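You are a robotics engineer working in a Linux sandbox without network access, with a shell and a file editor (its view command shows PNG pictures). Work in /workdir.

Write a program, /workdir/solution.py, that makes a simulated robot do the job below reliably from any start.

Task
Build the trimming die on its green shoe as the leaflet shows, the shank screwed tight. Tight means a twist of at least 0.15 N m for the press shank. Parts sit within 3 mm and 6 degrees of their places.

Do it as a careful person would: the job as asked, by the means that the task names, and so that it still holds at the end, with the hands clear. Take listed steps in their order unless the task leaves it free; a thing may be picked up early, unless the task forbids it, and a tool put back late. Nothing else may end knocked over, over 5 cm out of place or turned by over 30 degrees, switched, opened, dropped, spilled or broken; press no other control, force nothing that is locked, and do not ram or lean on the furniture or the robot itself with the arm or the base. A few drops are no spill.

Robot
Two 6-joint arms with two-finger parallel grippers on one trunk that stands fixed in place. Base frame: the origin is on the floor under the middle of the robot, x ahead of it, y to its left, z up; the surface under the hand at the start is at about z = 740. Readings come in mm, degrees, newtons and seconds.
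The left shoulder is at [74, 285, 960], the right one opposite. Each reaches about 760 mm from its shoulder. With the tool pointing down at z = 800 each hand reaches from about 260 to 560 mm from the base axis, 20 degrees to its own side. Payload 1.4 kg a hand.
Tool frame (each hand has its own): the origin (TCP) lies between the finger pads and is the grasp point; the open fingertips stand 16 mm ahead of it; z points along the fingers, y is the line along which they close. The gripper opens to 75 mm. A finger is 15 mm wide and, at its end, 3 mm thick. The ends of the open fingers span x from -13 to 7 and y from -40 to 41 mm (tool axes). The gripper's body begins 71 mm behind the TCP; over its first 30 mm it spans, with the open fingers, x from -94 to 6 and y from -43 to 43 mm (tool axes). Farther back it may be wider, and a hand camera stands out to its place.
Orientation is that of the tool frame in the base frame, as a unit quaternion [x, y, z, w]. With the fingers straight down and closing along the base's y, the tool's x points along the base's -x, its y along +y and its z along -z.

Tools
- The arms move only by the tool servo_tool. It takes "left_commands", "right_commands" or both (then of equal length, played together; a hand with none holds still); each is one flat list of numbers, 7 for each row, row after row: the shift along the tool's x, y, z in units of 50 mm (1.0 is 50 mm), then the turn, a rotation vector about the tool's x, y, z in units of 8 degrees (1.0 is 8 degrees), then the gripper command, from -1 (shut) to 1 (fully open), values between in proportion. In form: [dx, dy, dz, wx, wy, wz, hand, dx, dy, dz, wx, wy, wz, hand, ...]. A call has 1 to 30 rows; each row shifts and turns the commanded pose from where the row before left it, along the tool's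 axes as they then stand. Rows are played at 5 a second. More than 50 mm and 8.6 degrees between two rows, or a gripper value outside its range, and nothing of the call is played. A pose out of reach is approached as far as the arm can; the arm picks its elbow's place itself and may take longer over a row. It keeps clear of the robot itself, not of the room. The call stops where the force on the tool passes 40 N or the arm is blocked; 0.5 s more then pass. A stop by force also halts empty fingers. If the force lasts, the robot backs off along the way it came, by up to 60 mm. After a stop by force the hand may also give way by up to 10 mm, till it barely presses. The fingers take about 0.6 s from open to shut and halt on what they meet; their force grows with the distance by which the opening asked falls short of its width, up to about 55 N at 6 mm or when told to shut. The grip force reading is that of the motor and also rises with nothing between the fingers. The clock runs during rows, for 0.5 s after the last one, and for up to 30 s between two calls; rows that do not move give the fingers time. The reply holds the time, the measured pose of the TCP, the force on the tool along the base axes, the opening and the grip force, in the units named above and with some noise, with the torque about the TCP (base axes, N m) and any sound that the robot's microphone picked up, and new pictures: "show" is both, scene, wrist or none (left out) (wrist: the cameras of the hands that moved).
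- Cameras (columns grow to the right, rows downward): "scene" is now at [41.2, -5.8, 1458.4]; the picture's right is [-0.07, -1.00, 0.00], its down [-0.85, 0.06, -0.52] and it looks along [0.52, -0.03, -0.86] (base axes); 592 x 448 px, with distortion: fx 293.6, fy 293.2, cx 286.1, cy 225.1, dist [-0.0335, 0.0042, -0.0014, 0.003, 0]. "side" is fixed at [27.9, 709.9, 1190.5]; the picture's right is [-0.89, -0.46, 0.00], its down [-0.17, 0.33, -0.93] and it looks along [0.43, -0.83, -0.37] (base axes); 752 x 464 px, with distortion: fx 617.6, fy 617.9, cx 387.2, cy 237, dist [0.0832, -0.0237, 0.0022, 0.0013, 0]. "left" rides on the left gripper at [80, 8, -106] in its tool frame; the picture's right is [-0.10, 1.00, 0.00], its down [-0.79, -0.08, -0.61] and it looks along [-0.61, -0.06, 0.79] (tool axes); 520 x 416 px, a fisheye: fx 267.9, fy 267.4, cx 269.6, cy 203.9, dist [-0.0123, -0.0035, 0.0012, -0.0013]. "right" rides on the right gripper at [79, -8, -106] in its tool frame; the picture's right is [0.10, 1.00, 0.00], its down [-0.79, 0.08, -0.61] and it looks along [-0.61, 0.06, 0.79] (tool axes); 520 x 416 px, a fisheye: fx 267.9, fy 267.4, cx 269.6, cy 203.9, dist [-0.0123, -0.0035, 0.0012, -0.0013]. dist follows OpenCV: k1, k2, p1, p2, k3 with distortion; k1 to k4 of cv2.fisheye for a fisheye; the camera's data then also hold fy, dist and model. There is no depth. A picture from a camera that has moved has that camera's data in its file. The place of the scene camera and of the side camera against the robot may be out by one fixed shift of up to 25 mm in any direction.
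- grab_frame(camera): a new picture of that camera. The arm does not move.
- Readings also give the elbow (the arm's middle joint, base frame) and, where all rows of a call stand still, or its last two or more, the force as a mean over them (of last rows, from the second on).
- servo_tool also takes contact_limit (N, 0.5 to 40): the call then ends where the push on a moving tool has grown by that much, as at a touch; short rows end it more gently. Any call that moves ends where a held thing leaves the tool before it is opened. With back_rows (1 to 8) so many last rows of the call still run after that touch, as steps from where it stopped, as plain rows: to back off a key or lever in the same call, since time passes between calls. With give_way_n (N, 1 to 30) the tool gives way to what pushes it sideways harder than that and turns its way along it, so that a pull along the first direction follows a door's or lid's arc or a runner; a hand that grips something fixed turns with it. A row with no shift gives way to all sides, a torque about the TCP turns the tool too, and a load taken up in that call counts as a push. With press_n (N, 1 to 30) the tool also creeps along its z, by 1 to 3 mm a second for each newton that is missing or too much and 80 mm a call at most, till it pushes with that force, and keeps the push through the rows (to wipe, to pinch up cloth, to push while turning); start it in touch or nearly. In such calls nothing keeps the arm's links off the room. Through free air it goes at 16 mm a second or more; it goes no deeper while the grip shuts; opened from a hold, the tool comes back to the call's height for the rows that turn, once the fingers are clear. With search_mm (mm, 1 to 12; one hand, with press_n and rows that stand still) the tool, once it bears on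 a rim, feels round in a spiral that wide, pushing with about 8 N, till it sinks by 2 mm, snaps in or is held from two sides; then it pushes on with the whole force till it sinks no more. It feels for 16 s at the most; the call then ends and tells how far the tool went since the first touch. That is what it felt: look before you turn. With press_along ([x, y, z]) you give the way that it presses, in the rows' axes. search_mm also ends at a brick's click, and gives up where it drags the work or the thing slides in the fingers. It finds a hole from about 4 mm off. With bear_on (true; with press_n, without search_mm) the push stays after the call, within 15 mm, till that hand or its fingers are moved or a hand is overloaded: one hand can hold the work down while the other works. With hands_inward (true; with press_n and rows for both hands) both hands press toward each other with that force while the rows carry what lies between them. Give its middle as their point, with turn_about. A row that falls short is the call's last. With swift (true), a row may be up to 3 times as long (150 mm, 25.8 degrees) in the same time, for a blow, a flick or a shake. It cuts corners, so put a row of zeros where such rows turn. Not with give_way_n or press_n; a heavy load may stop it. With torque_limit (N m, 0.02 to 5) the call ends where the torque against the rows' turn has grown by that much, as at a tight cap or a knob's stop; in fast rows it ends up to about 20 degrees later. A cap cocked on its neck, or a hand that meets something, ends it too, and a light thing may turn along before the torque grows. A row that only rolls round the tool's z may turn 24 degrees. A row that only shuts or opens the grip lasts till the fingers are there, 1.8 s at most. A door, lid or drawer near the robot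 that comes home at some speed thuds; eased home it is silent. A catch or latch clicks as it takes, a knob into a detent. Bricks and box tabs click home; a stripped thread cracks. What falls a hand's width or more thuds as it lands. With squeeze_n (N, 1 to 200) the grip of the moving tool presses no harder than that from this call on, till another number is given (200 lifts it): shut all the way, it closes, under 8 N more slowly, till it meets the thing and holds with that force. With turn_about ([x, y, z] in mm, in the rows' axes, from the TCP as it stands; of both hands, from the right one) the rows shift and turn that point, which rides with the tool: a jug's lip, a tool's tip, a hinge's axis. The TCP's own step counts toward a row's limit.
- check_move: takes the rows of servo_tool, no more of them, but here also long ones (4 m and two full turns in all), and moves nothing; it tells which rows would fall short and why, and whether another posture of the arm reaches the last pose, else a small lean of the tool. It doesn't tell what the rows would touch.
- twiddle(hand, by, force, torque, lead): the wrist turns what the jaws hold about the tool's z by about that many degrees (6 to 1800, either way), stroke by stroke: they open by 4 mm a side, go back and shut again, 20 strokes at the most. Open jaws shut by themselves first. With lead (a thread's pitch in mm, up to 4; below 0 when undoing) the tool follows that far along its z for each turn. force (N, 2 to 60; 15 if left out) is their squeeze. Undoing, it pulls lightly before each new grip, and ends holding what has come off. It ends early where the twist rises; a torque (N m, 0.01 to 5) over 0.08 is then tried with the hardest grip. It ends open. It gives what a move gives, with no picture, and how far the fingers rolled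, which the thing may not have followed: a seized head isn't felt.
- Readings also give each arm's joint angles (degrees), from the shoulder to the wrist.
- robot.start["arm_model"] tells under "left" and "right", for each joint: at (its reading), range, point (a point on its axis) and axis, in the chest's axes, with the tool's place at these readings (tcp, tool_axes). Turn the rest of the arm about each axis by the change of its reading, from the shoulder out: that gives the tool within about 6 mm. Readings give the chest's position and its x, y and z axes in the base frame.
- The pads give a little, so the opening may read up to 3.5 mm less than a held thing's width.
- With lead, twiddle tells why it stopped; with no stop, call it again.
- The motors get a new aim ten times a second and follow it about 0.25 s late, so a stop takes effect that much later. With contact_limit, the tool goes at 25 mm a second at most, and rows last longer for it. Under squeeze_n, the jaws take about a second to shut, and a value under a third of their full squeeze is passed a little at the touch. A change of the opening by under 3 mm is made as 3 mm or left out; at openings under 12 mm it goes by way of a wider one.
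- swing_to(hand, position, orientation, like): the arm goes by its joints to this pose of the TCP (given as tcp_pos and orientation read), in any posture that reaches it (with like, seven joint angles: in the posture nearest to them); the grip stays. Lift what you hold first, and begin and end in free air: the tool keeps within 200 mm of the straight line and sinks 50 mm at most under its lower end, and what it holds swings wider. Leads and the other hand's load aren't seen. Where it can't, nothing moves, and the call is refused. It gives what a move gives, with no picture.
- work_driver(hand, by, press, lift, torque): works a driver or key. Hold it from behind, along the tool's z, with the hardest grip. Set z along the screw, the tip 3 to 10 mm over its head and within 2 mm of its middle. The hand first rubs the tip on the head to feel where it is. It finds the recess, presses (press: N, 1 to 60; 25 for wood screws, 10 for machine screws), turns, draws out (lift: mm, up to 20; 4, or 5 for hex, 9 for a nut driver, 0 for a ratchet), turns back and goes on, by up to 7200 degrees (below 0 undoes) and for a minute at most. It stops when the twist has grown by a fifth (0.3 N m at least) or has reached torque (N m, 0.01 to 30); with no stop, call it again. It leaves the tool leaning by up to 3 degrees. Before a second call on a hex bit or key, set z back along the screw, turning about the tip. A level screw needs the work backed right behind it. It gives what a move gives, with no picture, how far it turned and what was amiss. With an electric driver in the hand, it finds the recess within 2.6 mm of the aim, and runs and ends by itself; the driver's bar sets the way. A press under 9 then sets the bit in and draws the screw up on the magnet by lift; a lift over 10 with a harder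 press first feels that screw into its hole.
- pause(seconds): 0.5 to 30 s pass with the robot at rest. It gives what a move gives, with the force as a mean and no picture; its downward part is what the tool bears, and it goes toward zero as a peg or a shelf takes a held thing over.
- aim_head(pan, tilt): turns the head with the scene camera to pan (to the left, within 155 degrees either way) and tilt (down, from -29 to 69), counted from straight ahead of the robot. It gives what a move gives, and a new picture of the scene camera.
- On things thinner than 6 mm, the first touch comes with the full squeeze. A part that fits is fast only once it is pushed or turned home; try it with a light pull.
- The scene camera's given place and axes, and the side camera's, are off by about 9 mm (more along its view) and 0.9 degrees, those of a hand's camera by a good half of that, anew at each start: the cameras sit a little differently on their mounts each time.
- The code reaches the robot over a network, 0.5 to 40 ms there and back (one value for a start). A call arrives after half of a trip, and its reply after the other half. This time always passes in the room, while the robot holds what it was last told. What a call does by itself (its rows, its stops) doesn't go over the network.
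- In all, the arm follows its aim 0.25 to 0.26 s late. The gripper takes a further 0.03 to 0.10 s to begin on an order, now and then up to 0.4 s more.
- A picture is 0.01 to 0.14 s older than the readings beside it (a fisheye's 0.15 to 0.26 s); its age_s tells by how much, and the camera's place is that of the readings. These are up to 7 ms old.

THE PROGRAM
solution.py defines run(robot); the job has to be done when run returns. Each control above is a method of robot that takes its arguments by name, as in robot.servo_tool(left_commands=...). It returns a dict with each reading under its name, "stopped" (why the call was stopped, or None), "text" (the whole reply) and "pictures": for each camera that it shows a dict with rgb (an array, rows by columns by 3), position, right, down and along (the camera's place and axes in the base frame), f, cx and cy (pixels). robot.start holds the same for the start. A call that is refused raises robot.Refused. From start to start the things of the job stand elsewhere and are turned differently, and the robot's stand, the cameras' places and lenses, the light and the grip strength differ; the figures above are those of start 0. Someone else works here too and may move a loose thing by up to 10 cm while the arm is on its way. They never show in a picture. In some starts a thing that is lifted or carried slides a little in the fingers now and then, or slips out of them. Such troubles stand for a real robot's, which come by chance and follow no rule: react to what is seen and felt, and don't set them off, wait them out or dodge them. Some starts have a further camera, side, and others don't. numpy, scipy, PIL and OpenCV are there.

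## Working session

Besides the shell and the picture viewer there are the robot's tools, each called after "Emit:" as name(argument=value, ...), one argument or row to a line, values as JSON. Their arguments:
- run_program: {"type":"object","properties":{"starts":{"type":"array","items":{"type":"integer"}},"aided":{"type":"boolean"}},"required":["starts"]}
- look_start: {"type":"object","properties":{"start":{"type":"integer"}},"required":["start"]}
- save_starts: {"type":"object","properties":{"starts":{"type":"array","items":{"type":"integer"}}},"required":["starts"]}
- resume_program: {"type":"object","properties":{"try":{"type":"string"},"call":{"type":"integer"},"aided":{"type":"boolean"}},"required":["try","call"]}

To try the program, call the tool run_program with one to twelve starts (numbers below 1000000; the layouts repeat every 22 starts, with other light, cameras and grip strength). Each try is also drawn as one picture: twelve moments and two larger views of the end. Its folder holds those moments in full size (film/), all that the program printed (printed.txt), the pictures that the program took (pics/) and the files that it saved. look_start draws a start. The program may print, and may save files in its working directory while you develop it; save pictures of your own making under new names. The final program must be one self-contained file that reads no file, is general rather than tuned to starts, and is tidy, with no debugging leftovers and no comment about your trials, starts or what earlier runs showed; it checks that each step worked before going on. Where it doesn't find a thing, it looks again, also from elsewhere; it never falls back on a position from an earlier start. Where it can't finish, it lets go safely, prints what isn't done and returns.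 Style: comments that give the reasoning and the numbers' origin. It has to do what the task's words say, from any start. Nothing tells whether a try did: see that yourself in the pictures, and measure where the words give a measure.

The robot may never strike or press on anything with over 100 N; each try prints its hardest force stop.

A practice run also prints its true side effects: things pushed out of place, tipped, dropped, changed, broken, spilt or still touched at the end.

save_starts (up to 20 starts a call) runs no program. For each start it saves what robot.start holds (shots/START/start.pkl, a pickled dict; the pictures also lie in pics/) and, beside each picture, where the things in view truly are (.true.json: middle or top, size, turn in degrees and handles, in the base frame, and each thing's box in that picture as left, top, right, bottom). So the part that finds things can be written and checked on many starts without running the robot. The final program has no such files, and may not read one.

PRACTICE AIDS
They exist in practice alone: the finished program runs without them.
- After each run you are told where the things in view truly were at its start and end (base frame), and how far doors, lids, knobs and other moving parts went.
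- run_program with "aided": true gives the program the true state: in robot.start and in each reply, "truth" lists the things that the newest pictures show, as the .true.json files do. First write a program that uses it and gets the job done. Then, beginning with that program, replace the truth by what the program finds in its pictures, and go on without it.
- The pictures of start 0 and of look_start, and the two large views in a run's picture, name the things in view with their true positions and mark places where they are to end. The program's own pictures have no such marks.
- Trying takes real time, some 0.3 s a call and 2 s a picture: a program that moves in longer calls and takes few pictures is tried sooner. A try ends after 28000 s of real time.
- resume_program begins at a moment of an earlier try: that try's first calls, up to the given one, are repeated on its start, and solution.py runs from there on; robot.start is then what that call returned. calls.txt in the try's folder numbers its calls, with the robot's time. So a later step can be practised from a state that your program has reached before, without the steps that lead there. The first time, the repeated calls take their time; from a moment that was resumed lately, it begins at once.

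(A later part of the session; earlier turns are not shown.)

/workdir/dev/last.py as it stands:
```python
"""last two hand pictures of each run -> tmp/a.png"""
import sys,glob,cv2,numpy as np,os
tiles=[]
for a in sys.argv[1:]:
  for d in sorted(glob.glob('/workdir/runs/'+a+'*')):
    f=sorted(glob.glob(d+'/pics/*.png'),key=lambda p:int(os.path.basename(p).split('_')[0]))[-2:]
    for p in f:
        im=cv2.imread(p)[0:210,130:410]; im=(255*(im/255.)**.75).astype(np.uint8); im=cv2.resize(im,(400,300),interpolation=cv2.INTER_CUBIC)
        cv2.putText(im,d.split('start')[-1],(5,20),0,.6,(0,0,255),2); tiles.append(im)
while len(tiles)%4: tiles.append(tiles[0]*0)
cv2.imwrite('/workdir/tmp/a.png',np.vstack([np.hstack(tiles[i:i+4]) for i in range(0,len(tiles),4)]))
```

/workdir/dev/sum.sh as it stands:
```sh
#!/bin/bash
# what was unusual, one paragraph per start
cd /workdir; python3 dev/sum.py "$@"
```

Emit:
run_program(
  starts=[1016,1017,1018,1019,1020,1021,1022,1023],
  aided=true,
)

```text
start 1016: the program ran to its end; ended at 1297 s after 654 calls; force stops 0; side effects: none; picture: runs/040_start1016/film.png
truly, at the start (base frame, mm): die shoe middle [427.0, 19.0, 768.0], turned -74.0 degrees; dowel pin middle [588.0, -312.0, 762.0], turned -65.0 degrees; dowel pin middle [297.0, -30.0, 774.0], turned 83.0 degrees; dowel pin middle [347.0, -211.0, 774.0], turned 35.0 degrees; dowel pin middle [310.0, -401.0, 762.0], turned 15.0 degrees; die block middle [246.0, 369.0, 761.0], turned -135.0 degrees; guide pillar middle [480.0, -161.0, 819.0], turned -90.0 degrees; stop collar middle [208.0, -79.0, 752.0], turned -178.0 degrees; die spring middle [385.0, -380.0, 753.0], turned -177.0 degrees; guide bush middle [305.0, 107.0, 761.0], turned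 -63.0 degrees; die block middle [345.0, 460.0, 759.0], turned -180.0 degrees; guide pillar middle [480.0, -261.0, 819.0], turned -90.0 degrees; stop collar middle [557.0, -256.0, 752.0], turned 140.0 degrees; die spring middle [325.0, -176.0, 766.0], turned 178.0 degrees; guide bush middle [227.0, -336.0, 750.0], turned -105.0 degrees; stripper plate middle [369.0, 314.0, 764.0], turned -90.0 degrees
truly, at the end (base frame, mm): die shoe middle [427.0, 19.0, 768.0], turned -74.0 degrees; dowel pin middle [441.0, 62.0, 778.0], turned -36.0 degrees; dowel pin middle [393.0, 48.0, 778.0], turned 103.0 degrees; dowel pin middle [462.0, -11.0, 778.0], turned 94.0 degrees; dowel pin middle [414.0, -25.0, 778.0], turned -167.0 degrees; die block middle [409.0, 13.0, 793.0], turned -74.0 degrees; guide pillar middle [406.0, 92.0, 817.0], turned -51.0 degrees; stop collar middle [406.0, 92.0, 796.0], turned -148.0 degrees; die spring middle [406.0, 91.0, 830.0], turned -89.0 degrees; guide bush middle [447.0, -55.0, 855.0], turned -93.0 degrees; die block middle [447.0, 24.0, 793.0], turned 106.0 degrees; guide pillar middle [448.0, -54.0, 817.0], turned -48.0 degrees; stop collar middle [448.0, -54.0, 796.0], turned 155.0 degrees; die spring middle [448.0, -55.0, 830.0], turned 16.0 degrees; guide bush middle [405.0, 92.0, 854.0], turned 63.0 degrees; stripper plate middle [427.0, 18.0, 812.0], turned 106.0 degrees
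done
calls 654 clock 1296.7 cpu 67 MB 340

start 1017: the program ran to its end; ended at 1538 s after 755 calls; force stops 0; side effects: none; picture: runs/040_start1017/film.png
truly, at the start (base frame, mm): die shoe middle [530.0, 130.0, 768.0], turned -90.0 degrees; dowel pin middle [329.0, 23.0, 762.0], turned 12.0 degrees; dowel pin middle [689.0, -156.0, 762.0], turned -100.0 degrees; dowel pin middle [529.0, -255.0, 774.0], turned -77.0 degrees; dowel pin middle [497.0, -119.0, 774.0], turned 90.0 degrees; die block middle [366.0, 360.0, 761.0], turned 41.0 degrees; guide pillar middle [596.0, -85.0, 819.0], turned -90.0 degrees; stop collar middle [329.0, -258.0, 753.0], turned -90.0 degrees; die spring middle [511.0, -310.0, 754.0], turned 80.0 degrees; guide bush middle [432.0, -264.0, 761.0], turned -15.0 degrees; die block middle [403.0, 224.0, 761.0], turned 140.0 degrees; guide pillar middle [596.0, -185.0, 819.0], turned -90.0 degrees; stop collar middle [447.0, -202.0, 764.0], turned -76.0 degrees; die spring middle [651.0, -194.0, 754.0], turned 122.0 degrees; guide bush middle [343.0, -87.0, 750.0], turned 73.0 degrees; stripper plate middle [485.0, 390.0, 764.0], turned -90.0 degrees
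truly, at the end (base frame, mm): die shoe middle [530.0, 130.0, 768.0], turned -90.0 degrees; dowel pin middle [505.0, 168.0, 778.0], turned 43.0 degrees; dowel pin middle [555.0, 168.0, 778.0], turned -88.0 degrees; dowel pin middle [555.0, 92.0, 778.0], turned 14.0 degrees; dowel pin middle [505.0, 92.0, 778.0], turned 74.0 degrees; die block middle [510.0, 130.0, 793.0], turned -91.0 degrees; guide pillar middle [530.0, 207.0, 817.0], turned -23.0 degrees; stop collar middle [530.0, 207.0, 796.0], turned -136.0 degrees; die spring middle [531.0, 55.0, 830.0], turned 98.0 degrees; guide bush middle [530.0, 55.0, 854.0], turned -12.0 degrees; die block middle [550.0, 130.0, 793.0], turned 90.0 degrees; guide pillar middle [530.0, 55.0, 817.0], turned -22.0 degrees; stop collar middle [530.0, 54.0, 796.0], turned -65.0 degrees; die spring middle [530.0, 207.0, 830.0], turned 138.0 degrees; guide bush middle [529.0, 208.0, 855.0], turned 161.0 degrees; stripper plate middle [530.0, 130.0, 812.0], turned 90.0 degrees
done
calls 755 clock 1537.7 cpu 124 MB 363

start 1018: the program ran to its end; ended at 1339 s after 675 calls; force stops 0; side effects: none; picture: runs/040_start1018/film.png
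truly, at the start (base frame, mm): die shoe middle [480.0, -20.0, 768.0], turned -90.0 degrees; dowel pin middle [360.0, 12.0, 774.0], turned -16.0 degrees; dowel pin middle [289.0, -282.0, 762.0], turned 147.0 degrees; dowel pin middle [403.0, -36.0, 774.0], turned -145.0 degrees; dowel pin middle [254.0, -254.0, 762.0], turned -127.0 degrees; die block middle [299.0, 304.0, 760.0], turned -121.0 degrees; guide pillar middle [546.0, -235.0, 819.0], turned -90.0 degrees; stop collar middle [288.0, -121.0, 752.0], turned -80.0 degrees; die spring middle [515.0, -456.0, 753.0], turned -173.0 degrees; guide bush middle [283.0, -408.0, 755.0], turned 83.0 degrees; die block middle [310.0, 173.0, 761.0], turned -142.0 degrees; guide pillar middle [546.0, -335.0, 819.0], turned -90.0 degrees; stop collar middle [280.0, -77.0, 752.0], turned -15.0 degrees; die spring middle [444.0, -356.0, 766.0], turned -99.0 degrees; guide bush middle [276.0, 22.0, 749.0], turned -32.0 degrees; stripper plate middle [435.0, 240.0, 764.0], turned -90.0 degrees
truly, at the end (base frame, mm): die shoe middle [480.0, -20.0, 768.0], turned -90.0 degrees; dowel pin middle [455.0, 18.0, 778.0], turned -25.0 degrees; dowel pin middle [455.0, -58.0, 778.0], turned 82.0 degrees; dowel pin middle [505.0, 18.0, 778.0], turned -137.0 degrees; dowel pin middle [505.0, -58.0, 778.0], turned 56.0 degrees; die block middle [460.0, -20.0, 793.0], turned -90.0 degrees; guide pillar middle [481.0, 56.0, 817.0], turned -68.0 degrees; stop collar middle [481.0, 56.0, 796.0], turned -47.0 degrees; die spring middle [480.0, 56.0, 830.0], turned -79.0 degrees; guide bush middle [480.0, 55.0, 854.0], turned 43.0 degrees; die block middle [500.0, -20.0, 793.0], turned 90.0 degrees; guide pillar middle [480.0, -96.0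, 817.0], turned -88.0 degrees; stop collar middle [479.0, -96.0, 796.0], turned 178.0 degrees; die spring middle [480.0, -97.0, 830.0], turned -112.0 degrees; guide bush middle [481.0, -97.0, 855.0], turned -117.0 degrees; stripper plate middle [480.0, -20.0, 812.0], turned -91.0 degrees
done
calls 675 clock 1338.6 cpu 77 MB 439

start 1019: the program ran to its end; ended at 1412 s after 735 calls; force stops 0; side effects: none; picture: runs/040_start1019/film.png
truly, at the start (base frame, mm): die shoe middle [480.0, 80.0, 768.0], turned -90.0 degrees; dowel pin middle [272.0, 68.0, 762.0], turned 38.0 degrees; dowel pin middle [262.0, -160.0, 762.0], turned 178.0 degrees; dowel pin middle [339.0, -288.0, 774.0], turned -146.0 degrees; dowel pin middle [385.0, -236.0, 774.0], turned 23.0 degrees; die block middle [332.0, 426.0, 761.0], turned 76.0 degrees; guide pillar middle [546.0, -135.0, 819.0], turned -90.0 degrees; stop collar middle [479.0, -310.0, 764.0], turned -1.0 degrees; die spring middle [373.0, -121.0, 766.0], turned -23.0 degrees; guide bush middle [321.0, -338.0, 753.0], turned -4.0 degrees; die block middle [295.0, 268.0, 758.0], turned -108.0 degrees; guide pillar middle [546.0, -235.0, 819.0], turned -90.0 degrees; stop collar middle [310.0, -226.0, 764.0], turned 78.0 degrees; die spring middle [430.0, -377.0, 754.0], turned -2.0 degrees; guide bush middle [289.0, -56.0, 749.0], turned -54.0 degrees; stripper plate middle [435.0, 340.0, 764.0], turned -90.0 degrees
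truly, at the end (base frame, mm): die shoe middle [480.0, 80.0, 768.0], turned -90.0 degrees; dowel pin middle [455.0, 119.0, 778.0], turned 18.0 degrees; dowel pin middle [455.0, 42.0, 779.0], turned 165.0 degrees; dowel pin middle [505.0, 118.0, 778.0], turned -149.0 degrees; dowel pin middle [506.0, 42.0, 778.0], turned 36.0 degrees; die block middle [461.0, 80.0, 793.0], turned -89.0 degrees; guide pillar middle [480.0, 157.0, 817.0], turned -44.0 degrees; stop collar middle [481.0, 156.0, 796.0], turned 4.0 degrees; die spring middle [481.0, 157.0, 830.0], turned 5.0 degrees; guide bush middle [480.0, 4.0, 854.0], turned 92.0 degrees; die block middle [500.0, 80.0, 793.0], turned 91.0 degrees; guide pillar middle [480.0, 4.0, 817.0], turned -68.0 degrees; stop collar middle [480.0, 4.0, 796.0], turned -106.0 degrees; die spring middle [479.0, 4.0, 830.0], turned 91.0 degrees; guide bush middle [479.0, 156.0, 854.0], turned -165.0 degrees; stripper plate middle [480.0, 80.0, 812.0], turned 90.0 degrees
done
calls 735 clock 1412.4 cpu 69 MB 351

start 1020: the program ran to its end; ended at 1312 s after 665 calls; force stops 0; side effects: none; picture: runs/040_start1020/film.png
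truly, at the start (base frame, mm): die shoe middle [480.0, 130.0, 768.0], turned -90.0 degrees; dowel pin middle [455.0, -226.0, 774.0], turned -44.0 degrees; dowel pin middle [617.0, -198.0, 762.0], turned -55.0 degrees; dowel pin middle [278.0, -125.0, 762.0], turned 72.0 degrees; dowel pin middle [565.0, -33.0, 774.0], turned -157.0 degrees; die block middle [313.0, 491.0, 761.0], turned 173.0 degrees; guide pillar middle [546.0, -85.0, 819.0], turned -90.0 degrees; stop collar middle [272.0, -167.0, 752.0], turned -163.0 degrees; die spring middle [353.0, -145.0, 766.0], turned 50.0 degrees; guide bush middle [308.0, 9.0, 761.0], turned 104.0 degrees; die block middle [296.0, 216.0, 759.0], turned -130.0 degrees; guide pillar middle [546.0, -185.0, 819.0], turned -90.0 degrees; stop collar middle [360.0, -70.0, 764.0], turned -146.0 degrees; die spring middle [383.0, -260.0, 766.0], turned -123.0 degrees; guide bush middle [474.0, -280.0, 753.0], turned -163.0 degrees; stripper plate middle [435.0, 390.0, 764.0], turned -90.0 degrees
truly, at the end (base frame, mm): die shoe middle [480.0, 130.0, 768.0], turned -90.0 degrees; dowel pin middle [455.0, 92.0, 778.0], turned -97.0 degrees; dowel pin middle [505.0, 92.0, 778.0], turned -119.0 degrees; dowel pin middle [455.0, 168.0, 778.0], turned -59.0 degrees; dowel pin middle [505.0, 168.0, 778.0], turned -139.0 degrees; die block middle [500.0, 130.0, 793.0], turned 90.0 degrees; guide pillar middle [480.0, 206.0, 817.0], turned -90.0 degrees; stop collar middle [480.0, 54.0, 796.0], turned 18.0 degrees; die spring middle [481.0, 206.0, 830.0], turned 97.0 degrees; guide bush middle [480.0, 206.0, 854.0], turned 179.0 degrees; die block middle [461.0, 130.0, 793.0], turned -91.0 degrees; guide pillar middle [480.0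, 54.0, 817.0], turned -62.0 degrees; stop collar middle [481.0, 206.0, 796.0], turned 115.0 degrees; die spring middle [481.0, 53.0, 830.0], turned -138.0 degrees; guide bush middle [480.0, 53.0, 854.0], turned 53.0 degrees; stripper plate middle [481.0, 130.0, 812.0], turned 89.0 degrees
done
calls 665 clock 1312.3 cpu 67 MB 358

start 1021: the program ran to its end; ended at 1326 s after 679 calls; force stops 0; side effects: none; picture: runs/040_start1021/film.png
truly, at the start (base frame, mm): die shoe middle [514.0, -66.0, 768.0], turned 89.0 degrees; dowel pin middle [405.0, -47.0, 774.0], turned -174.0 degrees; dowel pin middle [348.0, -171.0, 774.0], turned 163.0 degrees; dowel pin middle [317.0, -155.0, 774.0], turned -151.0 degrees; dowel pin middle [278.0, -238.0, 762.0], turned -37.0 degrees; die block middle [282.0, 290.0, 756.0], turned 106.0 degrees; guide pillar middle [546.0, -235.0, 819.0], turned -90.0 degrees; stop collar middle [335.0, -412.0, 764.0], turned 107.0 degrees; die spring middle [502.0, -434.0, 754.0], turned 114.0 degrees; guide bush middle [281.0, 28.0, 749.0], turned 143.0 degrees; die block middle [309.0, 122.0, 761.0], turned 27.0 degrees; guide pillar middle [546.0, -335.0, 819.0], turned -90.0 degrees; stop collar middle [329.0, -248.0, 764.0], turned -128.0 degrees; die spring middle [596.0, -400.0, 754.0], turned -157.0 degrees; guide bush middle [343.0, -102.0, 761.0], turned -174.0 degrees; stripper plate middle [435.0, 240.0, 764.0], turned -90.0 degrees
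truly, at the end (base frame, mm): die shoe middle [514.0, -66.0, 768.0], turned 89.0 degrees; dowel pin middle [540.0, -29.0, 778.0], turned -138.0 degrees; dowel pin middle [538.0, -105.0, 779.0], turned 9.0 degrees; dowel pin middle [488.0, -104.0, 778.0], turned 23.0 degrees; dowel pin middle [490.0, -28.0, 779.0], turned -47.0 degrees; die block middle [494.0, -66.0, 793.0], turned -90.0 degrees; guide pillar middle [515.0, 10.0, 817.0], turned -56.0 degrees; stop collar middle [516.0, 10.0, 796.0], turned -106.0 degrees; die spring middle [511.0, -142.0, 830.0], turned -142.0 degrees; guide bush middle [515.0, 10.0, 854.0], turned -149.0 degrees; die block middle [534.0, -66.0, 793.0], turned 88.0 degrees; guide pillar middle [512.0, -142.0, 817.0], turned -68.0 degrees; stop collar middle [512.0, -142.0, 796.0], turned 47.0 degrees; die spring middle [516.0, 10.0, 830.0], turned -88.0 degrees; guide bush middle [512.0, -143.0, 855.0], turned 116.0 degrees; stripper plate middle [514.0, -66.0, 812.0], turned -92.0 degrees
done
calls 679 clock 1325.5 cpu 67 MB 354

start 1022: the program ran to its end; ended at 1228 s after 610 calls; force stops 0; side effects: none; picture: runs/040_start1022/film.png
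truly, at the start (base frame, mm): die shoe middle [480.0, 80.0, 768.0], turned -90.0 degrees; dowel pin middle [592.0, -160.0, 762.0], turned -161.0 degrees; dowel pin middle [508.0, -71.0, 774.0], turned -16.0 degrees; dowel pin middle [620.0, -192.0, 762.0], turned 76.0 degrees; dowel pin middle [330.0, -54.0, 774.0], turned -26.0 degrees; die block middle [308.0, 370.0, 761.0], turned 167.0 degrees; guide pillar middle [546.0, -135.0, 819.0], turned -90.0 degrees; stop collar middle [417.0, -66.0, 764.0], turned -27.0 degrees; die spring middle [426.0, -245.0, 766.0], turned 11.0 degrees; guide bush middle [362.0, -318.0, 761.0], turned -55.0 degrees; die block middle [379.0, 149.0, 761.0], turned -100.0 degrees; guide pillar middle [546.0, -235.0, 819.0], turned -90.0 degrees; stop collar middle [348.0, -249.0, 764.0], turned -179.0 degrees; die spring middle [459.0, -319.0, 766.0], turned 89.0 degrees; guide bush middle [279.0, 158.0, 749.0], turned 139.0 degrees; stripper plate middle [435.0, 340.0, 764.0], turned -90.0 degrees
truly, at the end (base frame, mm): die shoe middle [480.0, 80.0, 768.0], turned -90.0 degrees; dowel pin middle [505.0, 119.0, 778.0], turned -103.0 degrees; dowel pin middle [455.0, 42.0, 778.0], turned -46.0 degrees; dowel pin middle [505.0, 42.0, 778.0], turned 118.0 degrees; dowel pin middle [455.0, 118.0, 778.0], turned 170.0 degrees; die block middle [500.0, 80.0, 793.0], turned 90.0 degrees; guide pillar middle [481.0, 156.0, 817.0], turned -112.0 degrees; stop collar middle [481.0, 156.0, 796.0], turned -149.0 degrees; die spring middle [481.0, 157.0, 830.0], turned -1.0 degrees; guide bush middle [480.0, 4.0, 854.0], turned -91.0 degrees; die block middle [460.0, 80.0, 793.0], turned -91.0 degrees; guide pillar middle [480.0, 4.0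, 817.0], turned -67.0 degrees; stop collar middle [479.0, 4.0, 796.0], turned -167.0 degrees; die spring middle [479.0, 4.0, 830.0], turned 131.0 degrees; guide bush middle [480.0, 157.0, 855.0], turned 12.0 degrees; stripper plate middle [480.0, 81.0, 812.0], turned 89.0 degrees
done
calls 610 clock 1227.8 cpu 67 MB 379

start 1023: the program ran to its end; ended at 1281 s after 659 calls; force stops 0; side effects: none; picture: runs/040_start1023/film.png
truly, at the start (base frame, mm): die shoe middle [473.0, 59.0, 768.0], turned 99.0 degrees; dowel pin middle [569.0, -28.0, 774.0], turned -45.0 degrees; dowel pin middle [263.0, -197.0, 762.0], turned 37.0 degrees; dowel pin middle [376.0, -348.0, 774.0], turned -125.0 degrees; dowel pin middle [313.0, -311.0, 774.0], turned 99.0 degrees; die block middle [337.0, 301.0, 761.0], turned 93.0 degrees; guide pillar middle [546.0, -185.0, 819.0], turned -90.0 degrees; stop collar middle [604.0, -247.0, 752.0], turned 52.0 degrees; die spring middle [364.0, -403.0, 754.0], turned -81.0 degrees; guide bush middle [280.0, 44.0, 749.0], turned 76.0 degrees; die block middle [361.0, 95.0, 761.0], turned 101.0 degrees; guide pillar middle [546.0, -285.0, 819.0], turned -90.0 degrees; stop collar middle [287.0, -235.0, 752.0], turned 78.0 degrees; die spring middle [353.0, -203.0, 766.0], turned -115.0 degrees; guide bush middle [271.0, 116.0, 749.0], turned 170.0 degrees; stripper plate middle [435.0, 290.0, 764.0], turned -90.0 degrees
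truly, at the end (base frame, mm): die shoe middle [473.0, 59.0, 768.0], turned 99.0 degrees; dowel pin middle [492.0, 101.0, 778.0], turned -74.0 degrees; dowel pin middle [442.0, 93.0, 778.0], turned 56.0 degrees; dowel pin middle [504.0, 26.0, 778.0], turned 61.0 degrees; dowel pin middle [454.0, 18.0, 778.0], turned -22.0 degrees; die block middle [454.0, 56.0, 793.0], turned -82.0 degrees; guide pillar middle [461.0, 134.0, 817.0], turned -30.0 degrees; stop collar middle [462.0, 134.0, 796.0], turned 82.0 degrees; die spring middle [462.0, 134.0, 830.0], turned 29.0 degrees; guide bush middle [484.0, -16.0, 854.0], turned 65.0 degrees; die block middle [493.0, 62.0, 793.0], turned 99.0 degrees; guide pillar middle [484.0, -16.0, 817.0], turned -80.0 degrees; stop collar middle [484.0, -16.0, 796.0], turned 23.0 degrees; die spring middle [485.0, -16.0, 830.0], turned -79.0 degrees; guide bush middle [461.0, 134.0, 854.0], turned 130.0 degrees; stripper plate middle [473.0, 58.0, 812.0], turned -81.0 degrees
done
calls 659 clock 1281.3 cpu 63 MB 355
```

```bash
cd /workdir && dev/sum.sh 040; python3 dev/last.py 040
```

```text
# 1016 block(l p0 to) | bush(r p9) 1.7e-0.7 !push home | shank(l t89 p11) sq-pl(0.0 -0.3 -1.9°) sq-pl(0.2 0.7 0.2°) sq-pu(0.6 1.0 -1.1°) sq-pu(0.2 0.4 -0.1°)
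# 1017 pin(r p54 to) | collar(r t90 p28) | spring(r p36 to) | plate(l p12) !477 held thing left tool | punch(l t83 p7 to) | punch(l t82 p34 to) !597 held thing left tool | punch(l t83 p49 to) | punch(r t79 p31 to) | shank(l t89 p33) sq-pl(-1.0 0.3 -2.5°) sq-pl(1.0 -0.4 -0.1°) sq-pu(1.2 0.3 -0.9°)
# 1018 bush(r t87 p10 to) | bush(r t62 p21) 2.0e0 !push home | shank(r t89 p35) sq-pl(0.1 -0.3 -2.5°) sq-pl(-0.3 -0.5 -0.2°) sq-pu(0.1 -0.6 -1.3°)
# 1019 pin(r p23) 1.5e-0.5 | pin(r p36) 1.6e-0.6 !push home | pin(l p48) 3.2e-0.2 !push home | bush(l p7) 2.0e0.0 !push home | bush(r t66 p24) 1.5e-0.5 !push home | shank(l t90 p24) sq-pl(1.0 -0.1 -2.2°) sq-pl(0.2 0.6 0.1°) sq-pu(-0.1 0.4 -1.3°)
# 1020 spring(l p30) 2.2e-2.2 | bush(l p42) 3.7e-0.7 !push home | shank(r t88 p10) sq-pl(0.8 -0.6 -2.1°) sq-pl(-0.3 0.4 0.1°) sq-pu(-0.1 0 -0.9°)
# 1021 pin(r p24) 1.5e-0.5 | block(l t12 p24 to) | spring(r p30) !slide 10.0 | shank(r t67 p31) !slide 4.4 sq-pl(1.6 0.0 -2.1°) sq-pl(-0.3 -0.1 0.3°) sq-pu(0.1 0.3 -1.3°)
# 1022 pin(r p19 to) | shank(r t88 p28) sq-pl(0.5 0.0 -2.3°) sq-pl(0.6 0.2 0°) sq-pu(0.9 0.4 -0.9°)
# 1023 pin(l p35) 9.2e2.8 !push home 5.9e0.1 !push home | shank(r t88 p22) sq-pl(0.0 0.2 -2.1°) sq-pl(0.1 0.5 -0.3°) sq-pu(-0.5 0.5 -1.5°)
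```

View /workdir/tmp/a.png

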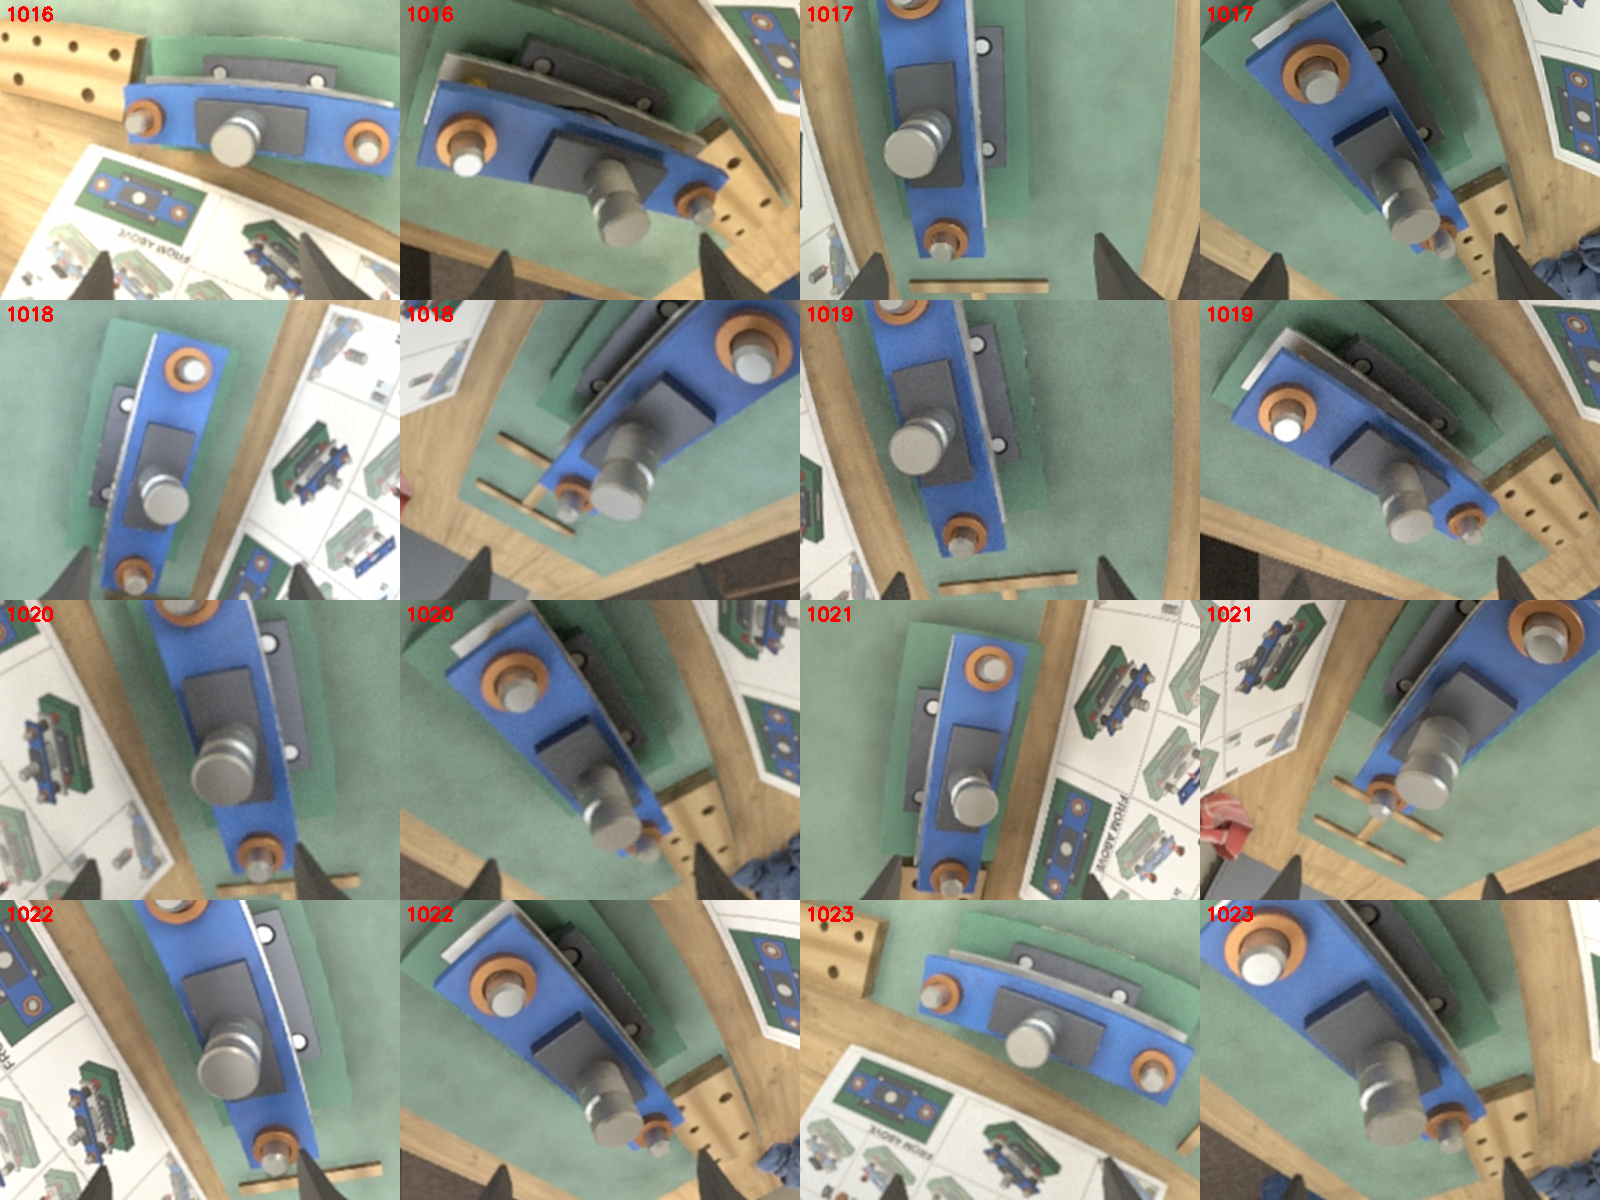

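```bash
cd /workdir && cp -r src tmp/src_040 && cat src/a_geom.py src/d_space.py
```

```text
"""Builds the trimming die on its shoe in the leaflet's order, and screws the press shank tight.

The arms are soft and their readings are degrees off, while the fits have a millimetre of play. So the
program first calibrates both arms on pictures of the shoe, and goes on doing so with every picture that
shows it. It finds the parts by colour and places them by fitting their edges. For each part it plans an arm
and a grip, with stops on the mat if the part has to be turned over or handed on. It looks again before it
grips, feels the part into its guide, and looks whether it sits. Whatever goes wrong raises a Trouble, after
which the part is searched for and taken afresh.

The file runs from the bottom up: geometry, vision, calibration, motion, the parts, finding, planning, the job.
"""

import math
from collections import namedtuple
from contextlib import suppress

import cv2
import numpy as np
from scipy.spatial import ConvexHull
from scipy.spatial.transform import Rotation

cv2.setNumThreads(1)

# ---------------------------------------------------------------------------
# Poses. Lengths are in mm and angles in degrees unless a name says otherwise.
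# A pose is a 4 x 4 matrix; most helpers also take stacks of them.
# ---------------------------------------------------------------------------

UP = np.array([0.0, 0.0, 1.0])


def norm(v):
    return np.linalg.norm(v, axis=-1)


def unit(v):
    v = np.asarray(v, float)
    return v / (norm(v)[..., None] + 1e-12)


def shift(x=0.0, y=0.0, z=0.0):
    x, y, z = np.broadcast_arrays(x, y, z)
    T = np.zeros(x.shape + (4, 4)) + np.eye(4)
    T[..., 0, 3], T[..., 1, 3], T[..., 2, 3] = x, y, z
    return T


def about(axis, degrees):
    a = np.radians(degrees)
    i, j = (axis + 1) % 3, (axis + 2) % 3
    T = np.zeros(np.shape(a) + (4, 4)) + np.eye(4)
    T[..., i, i] = T[..., j, j] = np.cos(a)
    T[..., j, i] = np.sin(a)
    T[..., i, j] = -np.sin(a)
    return T


def rx(degrees):
    return about(0, degrees)


def ry(degrees):
    return about(1, degrees)


def rz(degrees):
    return about(2, degrees)


def pose(R, p):
    T = np.eye(4)
    T[:3, :3], T[:3, 3] = R, p
    return T


def moved_to(T, p):
    """The same orientation at another place."""
    T = np.array(T)
    T[..., :3, 3] = p
    return T


def inv(T):
    out = np.array(T)
    out[..., :3, :3] = np.swapaxes(T[..., :3, :3], -1, -2)
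    out[..., :3, 3] = -(T[..., None, :3, 3] @ T[..., :3, :3])[..., 0, :]
    return out


def carry(T, points):
    """Points (n x 3, or a single one) carried by a pose or by each of a stack."""
    points = np.asarray(points, float)
    if points.ndim == 1:
        return T[..., :3, :3] @ points + T[..., :3, 3]
    return points @ np.swapaxes(T[..., :3, :3], -1, -2) + T[..., None, :3, 3]


def step_pose(d):
    """The pose for six numbers: a shift and a rotation vector in radians."""
    return pose(cv2.Rodrigues(np.array(d[3:], float))[0], d[:3])


def step_of(T):
    return np.r_[T[:3, 3], Rotation.from_matrix(T[:3, :3]).as_rotvec()]


def step_in(T):
    """The 6 x 6 matrix that restates a small step of frame T in T's parent frame."""
    R = T[:3, :3]
    return np.block([[R, np.cross(T[:3, 3], R.T).T], [np.zeros((3, 3)), R]])


def angle(a, b):
    return np.degrees(np.arccos(np.clip(np.sum(unit(a) * unit(b), -1), -1, 1)))


def heading(v):
    return np.degrees(np.arctan2(v[..., 1], v[..., 0]))


def turn_onto(a, b):
    """The shortest turn that takes direction a to direction b."""
    axis = np.cross(a, b)
    return step_pose(np.r_[0, 0, 0, unit(axis) * math.radians(angle(a, b))])


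# ---------------------------------------------------------------------------
# Arm kinematics. The link lengths are those of robot.start["arm_model"] with the
# joints set to right angles; the two arms mirror each other (side is +1 or -1).
# ---------------------------------------------------------------------------

SIDES = {"left": 1, "right": -1}
JOINT_RANGE = np.array([[-148, 173], [-88, 118], [2, 175], [-88, 88], [2, 178], [-118, 118]], float)
UPPER_ARM, FOREARM, WRIST_DROP = 264.0, (245.0, 60.0), 74.0
WRIST = np.array([-44.0, 0.0, -166.3])  # where the last two axes cross, in the tool frame
DOWN = np.diag([-1.0, 1.0, -1.0, 1.0])  # fingers down, the camera on the robot's side


def arm_base(side):
    return np.array([60.0, 300.0 * side, 960.0])


def links(side, q):
    """The frames after each of the six joints, then the tool's."""
    q = np.moveaxis(np.asarray(q, float), -1, 0)
    F = [shift(*arm_base(side)) @ rz(-side * q[0])]
    F.append(F[-1] @ shift(20) @ ry(q[1]))
    F.append(F[-1] @ shift(z=UPPER_ARM) @ ry(q[2] - 90))
    F.append(F[-1] @ shift(FOREARM[0], 0, FOREARM[1]) @ ry(q[3] - 90))
    F.append(F[-1] @ shift(z=-WRIST_DROP) @ rx(side * (q[4] - 90)))
    F.append(F[-1] @ rz(side * q[5]))
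    F.append(F[-1] @ shift(*WRIST) @ DOWN)
    return F


def tool_pose(side, q):
    return links(side, q)[-1]


def joint_axes(side, F):
    columns, signs = (2, 1, 1, 1, 0, 2), (-side, 1, 1, 1, side, side)
    return np.stack([sign * f[..., :3, k] for f, k, sign in zip(F, columns, signs)], -2)


def jacobian(side, q):
    """The tool's step, in its own axes, for one degree of each joint."""
    F = links(side, q)
    axes, R = joint_axes(side, F), F[6][:3, :3]
    levers = F[6][:3, 3] - np.array([f[:3, 3] for f in F[:6]])
    return np.radians(np.c_[np.cross(axes, levers) @ R, axes @ R].T)


# The links' weights as (link, newtons, middle), from the pushes at which each joint's play flips.
LINK_WEIGHTS = ((1, 12.8, (0, 0, 132)), (2, 9.8, (120, 0, 50)), (3, 3.9, (0, 0, -55)),
                (4, 3.4, (0, 0, -20)), (5, 11.5, (0, 0, -80)))


def joint_torques(side, q, weights):
    """N m on each joint from forces that pull straight down."""
    F = links(side, q)
    axes, origins, torque = joint_axes(side, F), np.stack([f[..., :3, 3] for f in F[:6]], -2), 0
    for link, newtons, middle in weights:
        lever = (carry(F[link], middle)[..., None, :] - origins) / 1000
        torque += newtons * (lever[..., 0] * axes[..., 1] - lever[..., 1] * axes[..., 0]) * (np.arange(6) <= link)
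    return torque


def joints_for(side, T):
    """Joint angles for tool poses, elbow up; NaN where the wrist is out of reach."""
    W = carry(T, WRIST) - arm_base(side)
    swing = heading(W)
    R = rz(-swing) @ T @ DOWN  # what is left is a pitch, a sideways tilt and a roll
    pitch = np.arctan2(R[..., 0, 2], R[..., 2, 2])
    tilt = np.arcsin(np.clip(-R[..., 1, 2], -1, 1))
    roll = np.arctan2(R[..., 1, 0], R[..., 1, 1])
    r = norm(W[..., :2]) - 20 + WRIST_DROP * np.sin(pitch)
    z = W[..., 2] + WRIST_DROP * np.cos(pitch)
    a, b, c = UPPER_ARM, math.hypot(*FOREARM), np.hypot(r, z)
    with np.errstate(invalid="ignore"):
        shoulder = np.arctan2(r, z) - np.arccos((a * a + c * c - b * b) / (2 * a * c))
        elbow = np.pi - np.arccos((a * a + b * b - c * c) / (2 * a * b)) + math.atan2(FOREARM[1], FOREARM[0])
    rest = np.degrees([shoulder, elbow, pitch - shoulder - elbow + np.pi, np.pi / 2 + side * tilt, side * roll])
    return np.stack([-side * swing, *rest], -1)


def joint_room(q):
    """Degrees left to the nearest joint stop. An elbow under 26 degrees is all but straight."""
    room = np.minimum(q - JOINT_RANGE[:, 0], JOINT_RANGE[:, 1] - q).min(-1)
    return np.nan_to_num(np.minimum(room, (q[..., 2] - 26) / 2), nan=-99.0)


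# ---------------------------------------------------------------------------
# Convex solids, as rows of planes (normal, offset). They serve for both
# clearance and line of sight, and all have FACES rows so that they stack.
# ---------------------------------------------------------------------------

FACES = 14
NOTHING = np.zeros((0, FACES, 4))


def solid(planes):
    return np.resize(np.array(planes, float), (FACES, 4))


def box(x, y, z):
    """x, y and z are (low, high) pairs."""
    return solid([(-1, 0, 0, x[0]), (1, 0, 0, -x[1]), (0, -1, 0, y[0]), (0, 1, 0, -y[1]),
                  (0, 0, -1, z[0]), (0, 0, 1, -z[1])])


def drum(a, z, b=None, x=0.0, y=0.0):
    """An upright round (or, with b, elliptic) prism."""
    t = np.arange(FACES - 2) * 2 * np.pi / (FACES - 2)
    c, s = np.cos(t), np.sin(t)
    reach = 0.985 * np.hypot(a * c, (b or a) * s) + x * c + y * s  # the corners stand out as far as the sides cut in
    return solid(np.r_[np.c_[c, s, 0 * t, -reach], [(0, 0, -1, z[0]), (0, 0, 1, -z[1])]])


def hull(points):
    return solid(np.unique(ConvexHull(points).equations.round(4), axis=0))


def placed(T, solids):
    return np.asarray(solids) @ inv(T)


def distance_to(solids, points):
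    """Signed distance from each point to the nearest solid (a little short near corners)."""
    flat = np.reshape(points, (-1, 3)).astype(np.float32)
    best = np.full(len(flat), 1e3, np.float32)
    if len(solids) and len(flat):
        low, high = flat.min(0), flat.max(0)
        apart = (solids[..., :3] @ ((low + high) / 2) + solids[..., 3]
                 - abs(solids[..., :3]) @ ((high - low) / 2)).max(1)
        for planes in solids[apart < 60].astype(np.float32):
            np.minimum(best, (planes[:, :3] @ flat.T + planes[:, 3:]).max(0), out=best)
    return best.reshape(np.shape(points)[:-1])


def hidden(solids, eye, points, grow=-0.4):
    """Whether a solid, grown by that much, stands between the eye and each point."""
    if not len(solids):
        return np.zeros(len(points), bool)
    solids = solids.astype(np.float32)
    at_eye = (solids[..., :3] @ eye + solids[..., 3] - grow).astype(np.float32)[..., None]
    at_point = solids[..., :3] @ points.T.astype(np.float32) + solids[..., 3:] - np.float32(grow)
    with np.errstate(divide="ignore", invalid="ignore"):
        crossing = at_eye / (at_eye - at_point)
    enter = np.where(at_eye > 0, np.where(at_point > 0, 2, crossing), 0).max(1)
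    leave = np.where((at_eye <= 0) & (at_point > 0), crossing, 1).min(1)
    return (enter < leave).any(0)
# ---------------------------------------------------------------------------
# Clearance and routes
# ---------------------------------------------------------------------------

# The robot's own platform, neck and arm bases, with the room that check_move wants around them.
BODY = np.array([box((-200, 172), (-462, 462), (768, 862)), drum(50, (850, 1500)),
                 *[drum(62, (850, 1010), x=60, y=y) for y in (-300, 300)]])


def hand_balls(gap):
    """The gripper as balls (x, y, z, radius), close enough together that no pin fits between."""
    balls = []
    for z in np.r_[TIP - 1.2, 11, 6, 0, np.arange(-7, -60, -8.0)]:
        end, thick = (np.interp(-z, -FINGER[:, 0], FINGER[:, k]) for k in (1, 2))
        r = thick / 2
        xs = np.linspace(FINGER_EDGE - 0.8 * r, end + r, max(3, round((FINGER_EDGE - end) / (5 + r))))
        balls += [(x, side * (gap / 2 + r), z, r) for x in xs for side in (-1, 1)]
    balls += [(x, y, -76, 18) for x in np.linspace(-82, -9, 4) for y in np.linspace(-32, 32, 4)]  # the body
    balls += [(-44, 0, z, 36) for z in (-105, -135, -166)]  # its motor
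    balls += [(x, 0, -122, 12) for x in (0, 22, 44, 66)] + [(88, y, -119, 17) for y in (-8, 8)]  # the camera
    return np.array(balls)


def ball_clearance(solids, T, balls):
    return (distance_to(solids, carry(T, balls[:, :3])) - balls[:, 3]).min(-1)


def limb_clearance(F, solids):
    """The least room around the forearm, the wrist and the motor that stands out ahead of it (all 90 mm thick)."""
    wrist, elbow = F[3][..., :3, 3], F[2][..., :3, 3]
    limb = [F[4][..., :3, 3], carry(F[3], (60, 0, -WRIST_DROP))] + [wrist + t * (elbow - wrist) for t in (0, 0.3, 0.6)]
    return distance_to(solids, np.stack(limb, -2)).min(-1) - 45


def arm_clearance(arm, q, solids, balls):
    F = arm.links(q)
    return np.minimum(ball_clearance(solids, F[6], balls), limb_clearance(F, solids))


def travel(a, b):
    """The effort of a joint move, in degrees of the big joints."""
    return norm((a - b) * (1, 1, 1, 0.6, 0.6, 0.4))


def route(arm, goal, solids, balls, margin):
    """Joint angles that take the arm to the goal and pass the solids by the margin, or None."""
    def clear(a, b, room_at_ends):
        moves = carry(arm.links(np.array([a, (a + b) / 2, b]))[6], balls[::4, :3])
        count = int(norm(np.diff(moves, axis=0)).max(1).sum() / 16) + 3
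        t = np.linspace(0, 1, count)
        # Next to an end that is tight itself, only ask that the room opens up on the way.
        wanted = np.minimum(margin, np.minimum(room_at_ends[0] + 2 * t * count, room_at_ends[1] + 2 * (1 - t) * count))
        return all((arm_clearance(arm, a + t[part, None] * (b - a), solids, balls) > wanted[part] - 1).all()
                   for part in (slice(count // 2 % 4, None, 4), slice(None)))

    def ways_up(q):
        T, room = arm.links(q)[6], arm_clearance(arm, q, solids, balls)
        inward = unit((arm_base(arm.side) - T[:3, 3]) * (1, 1, 0))
        offsets = np.array([UP * up + inward * back for up, back in
                            ((35, 0), (80, 0), (80, 60), (140, 0), (140, 100), (210, 60), (210, 180), (40, 120))])
        raised = arm.joints_for(shift(*offsets.T) @ T)
        ways = [v for v in raised[arm.room(raised) > 1] if clear(q, v, (room, margin))]
        if len(ways) < 2:  # it is hemmed in, so try any joint move that takes the hand well up
            raised = q + np.random.default_rng(0).normal(size=(300, 6)) * (12, 20, 20, 25, 20, 20)
            raised = raised[(arm.room(raised) > 1) & (arm.links(raised)[6][:, 2, 3] > T[2, 3] + 100)]
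            ways += [v for v in raised[:30] if clear(q, v, (room, margin))][:5]
        return [(q, room)] + [(v, margin) for v in ways]

    start = arm.joints()
    ends = arm_clearance(arm, np.array([start, goal]), solids, balls)
    if clear(start, goal, ends):
        return [goal]
    ups, downs = ways_up(start), ways_up(goal)
    pairs = sorted(((a, b) for a in ups for b in downs),
                   key=lambda p: travel(start, p[0][0]) + travel(p[0][0], p[1][0]) + travel(p[1][0], goal))
    for (a, room_a), (b, room_b) in pairs:
        if clear(a, b, (room_a, room_b)):
            return [a, b, goal]
    for (a, room_a), (b, room_b) in pairs[::-1]:
        over = np.r_[(a[0] + b[0]) / 2, 0, 85, 80, (a[4:] + b[4:]) / 2]  # drawn in and high up
        if clear(a, over, (room_a, margin)) and clear(over, b, (margin, room_b)):
            return [a, over, b, goal]
    return None


def tilted(yaw, pitch, roll=0.0):
    """A tool pointing down, turned by yaw, its fingers swung away from the camera's side by pitch."""
    return rz(yaw) @ ry(-np.asarray(pitch, float)) @ rx(roll) @ DOWN


def viewpoints(arm, target, ranges, aside=15.0, count=1500):
    """Random postures whose camera has the target well clear of the fingers; with the camera's places."""
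    rng = np.random.default_rng(1)
    towards = heading(target - arm_base(arm.side))
    T = tilted(towards + rng.uniform(-115, 115, count), rng.uniform(-40, 50, count), rng.uniform(-30, 30, count))
    camera = T @ arm.calibration.mount(arm.side)
    sight = camera @ ry(rng.uniform(-aside, aside, count)) @ rx(rng.uniform(18, 28, count))
    eyes = target - sight[:, :3, 2] * rng.uniform(*ranges, (count, 1))
    q = arm.joints_for(moved_to(T, eyes - camera[:, :3, 3]))
    good = arm.room(q) > 4
    return q[good], eyes[good]
```

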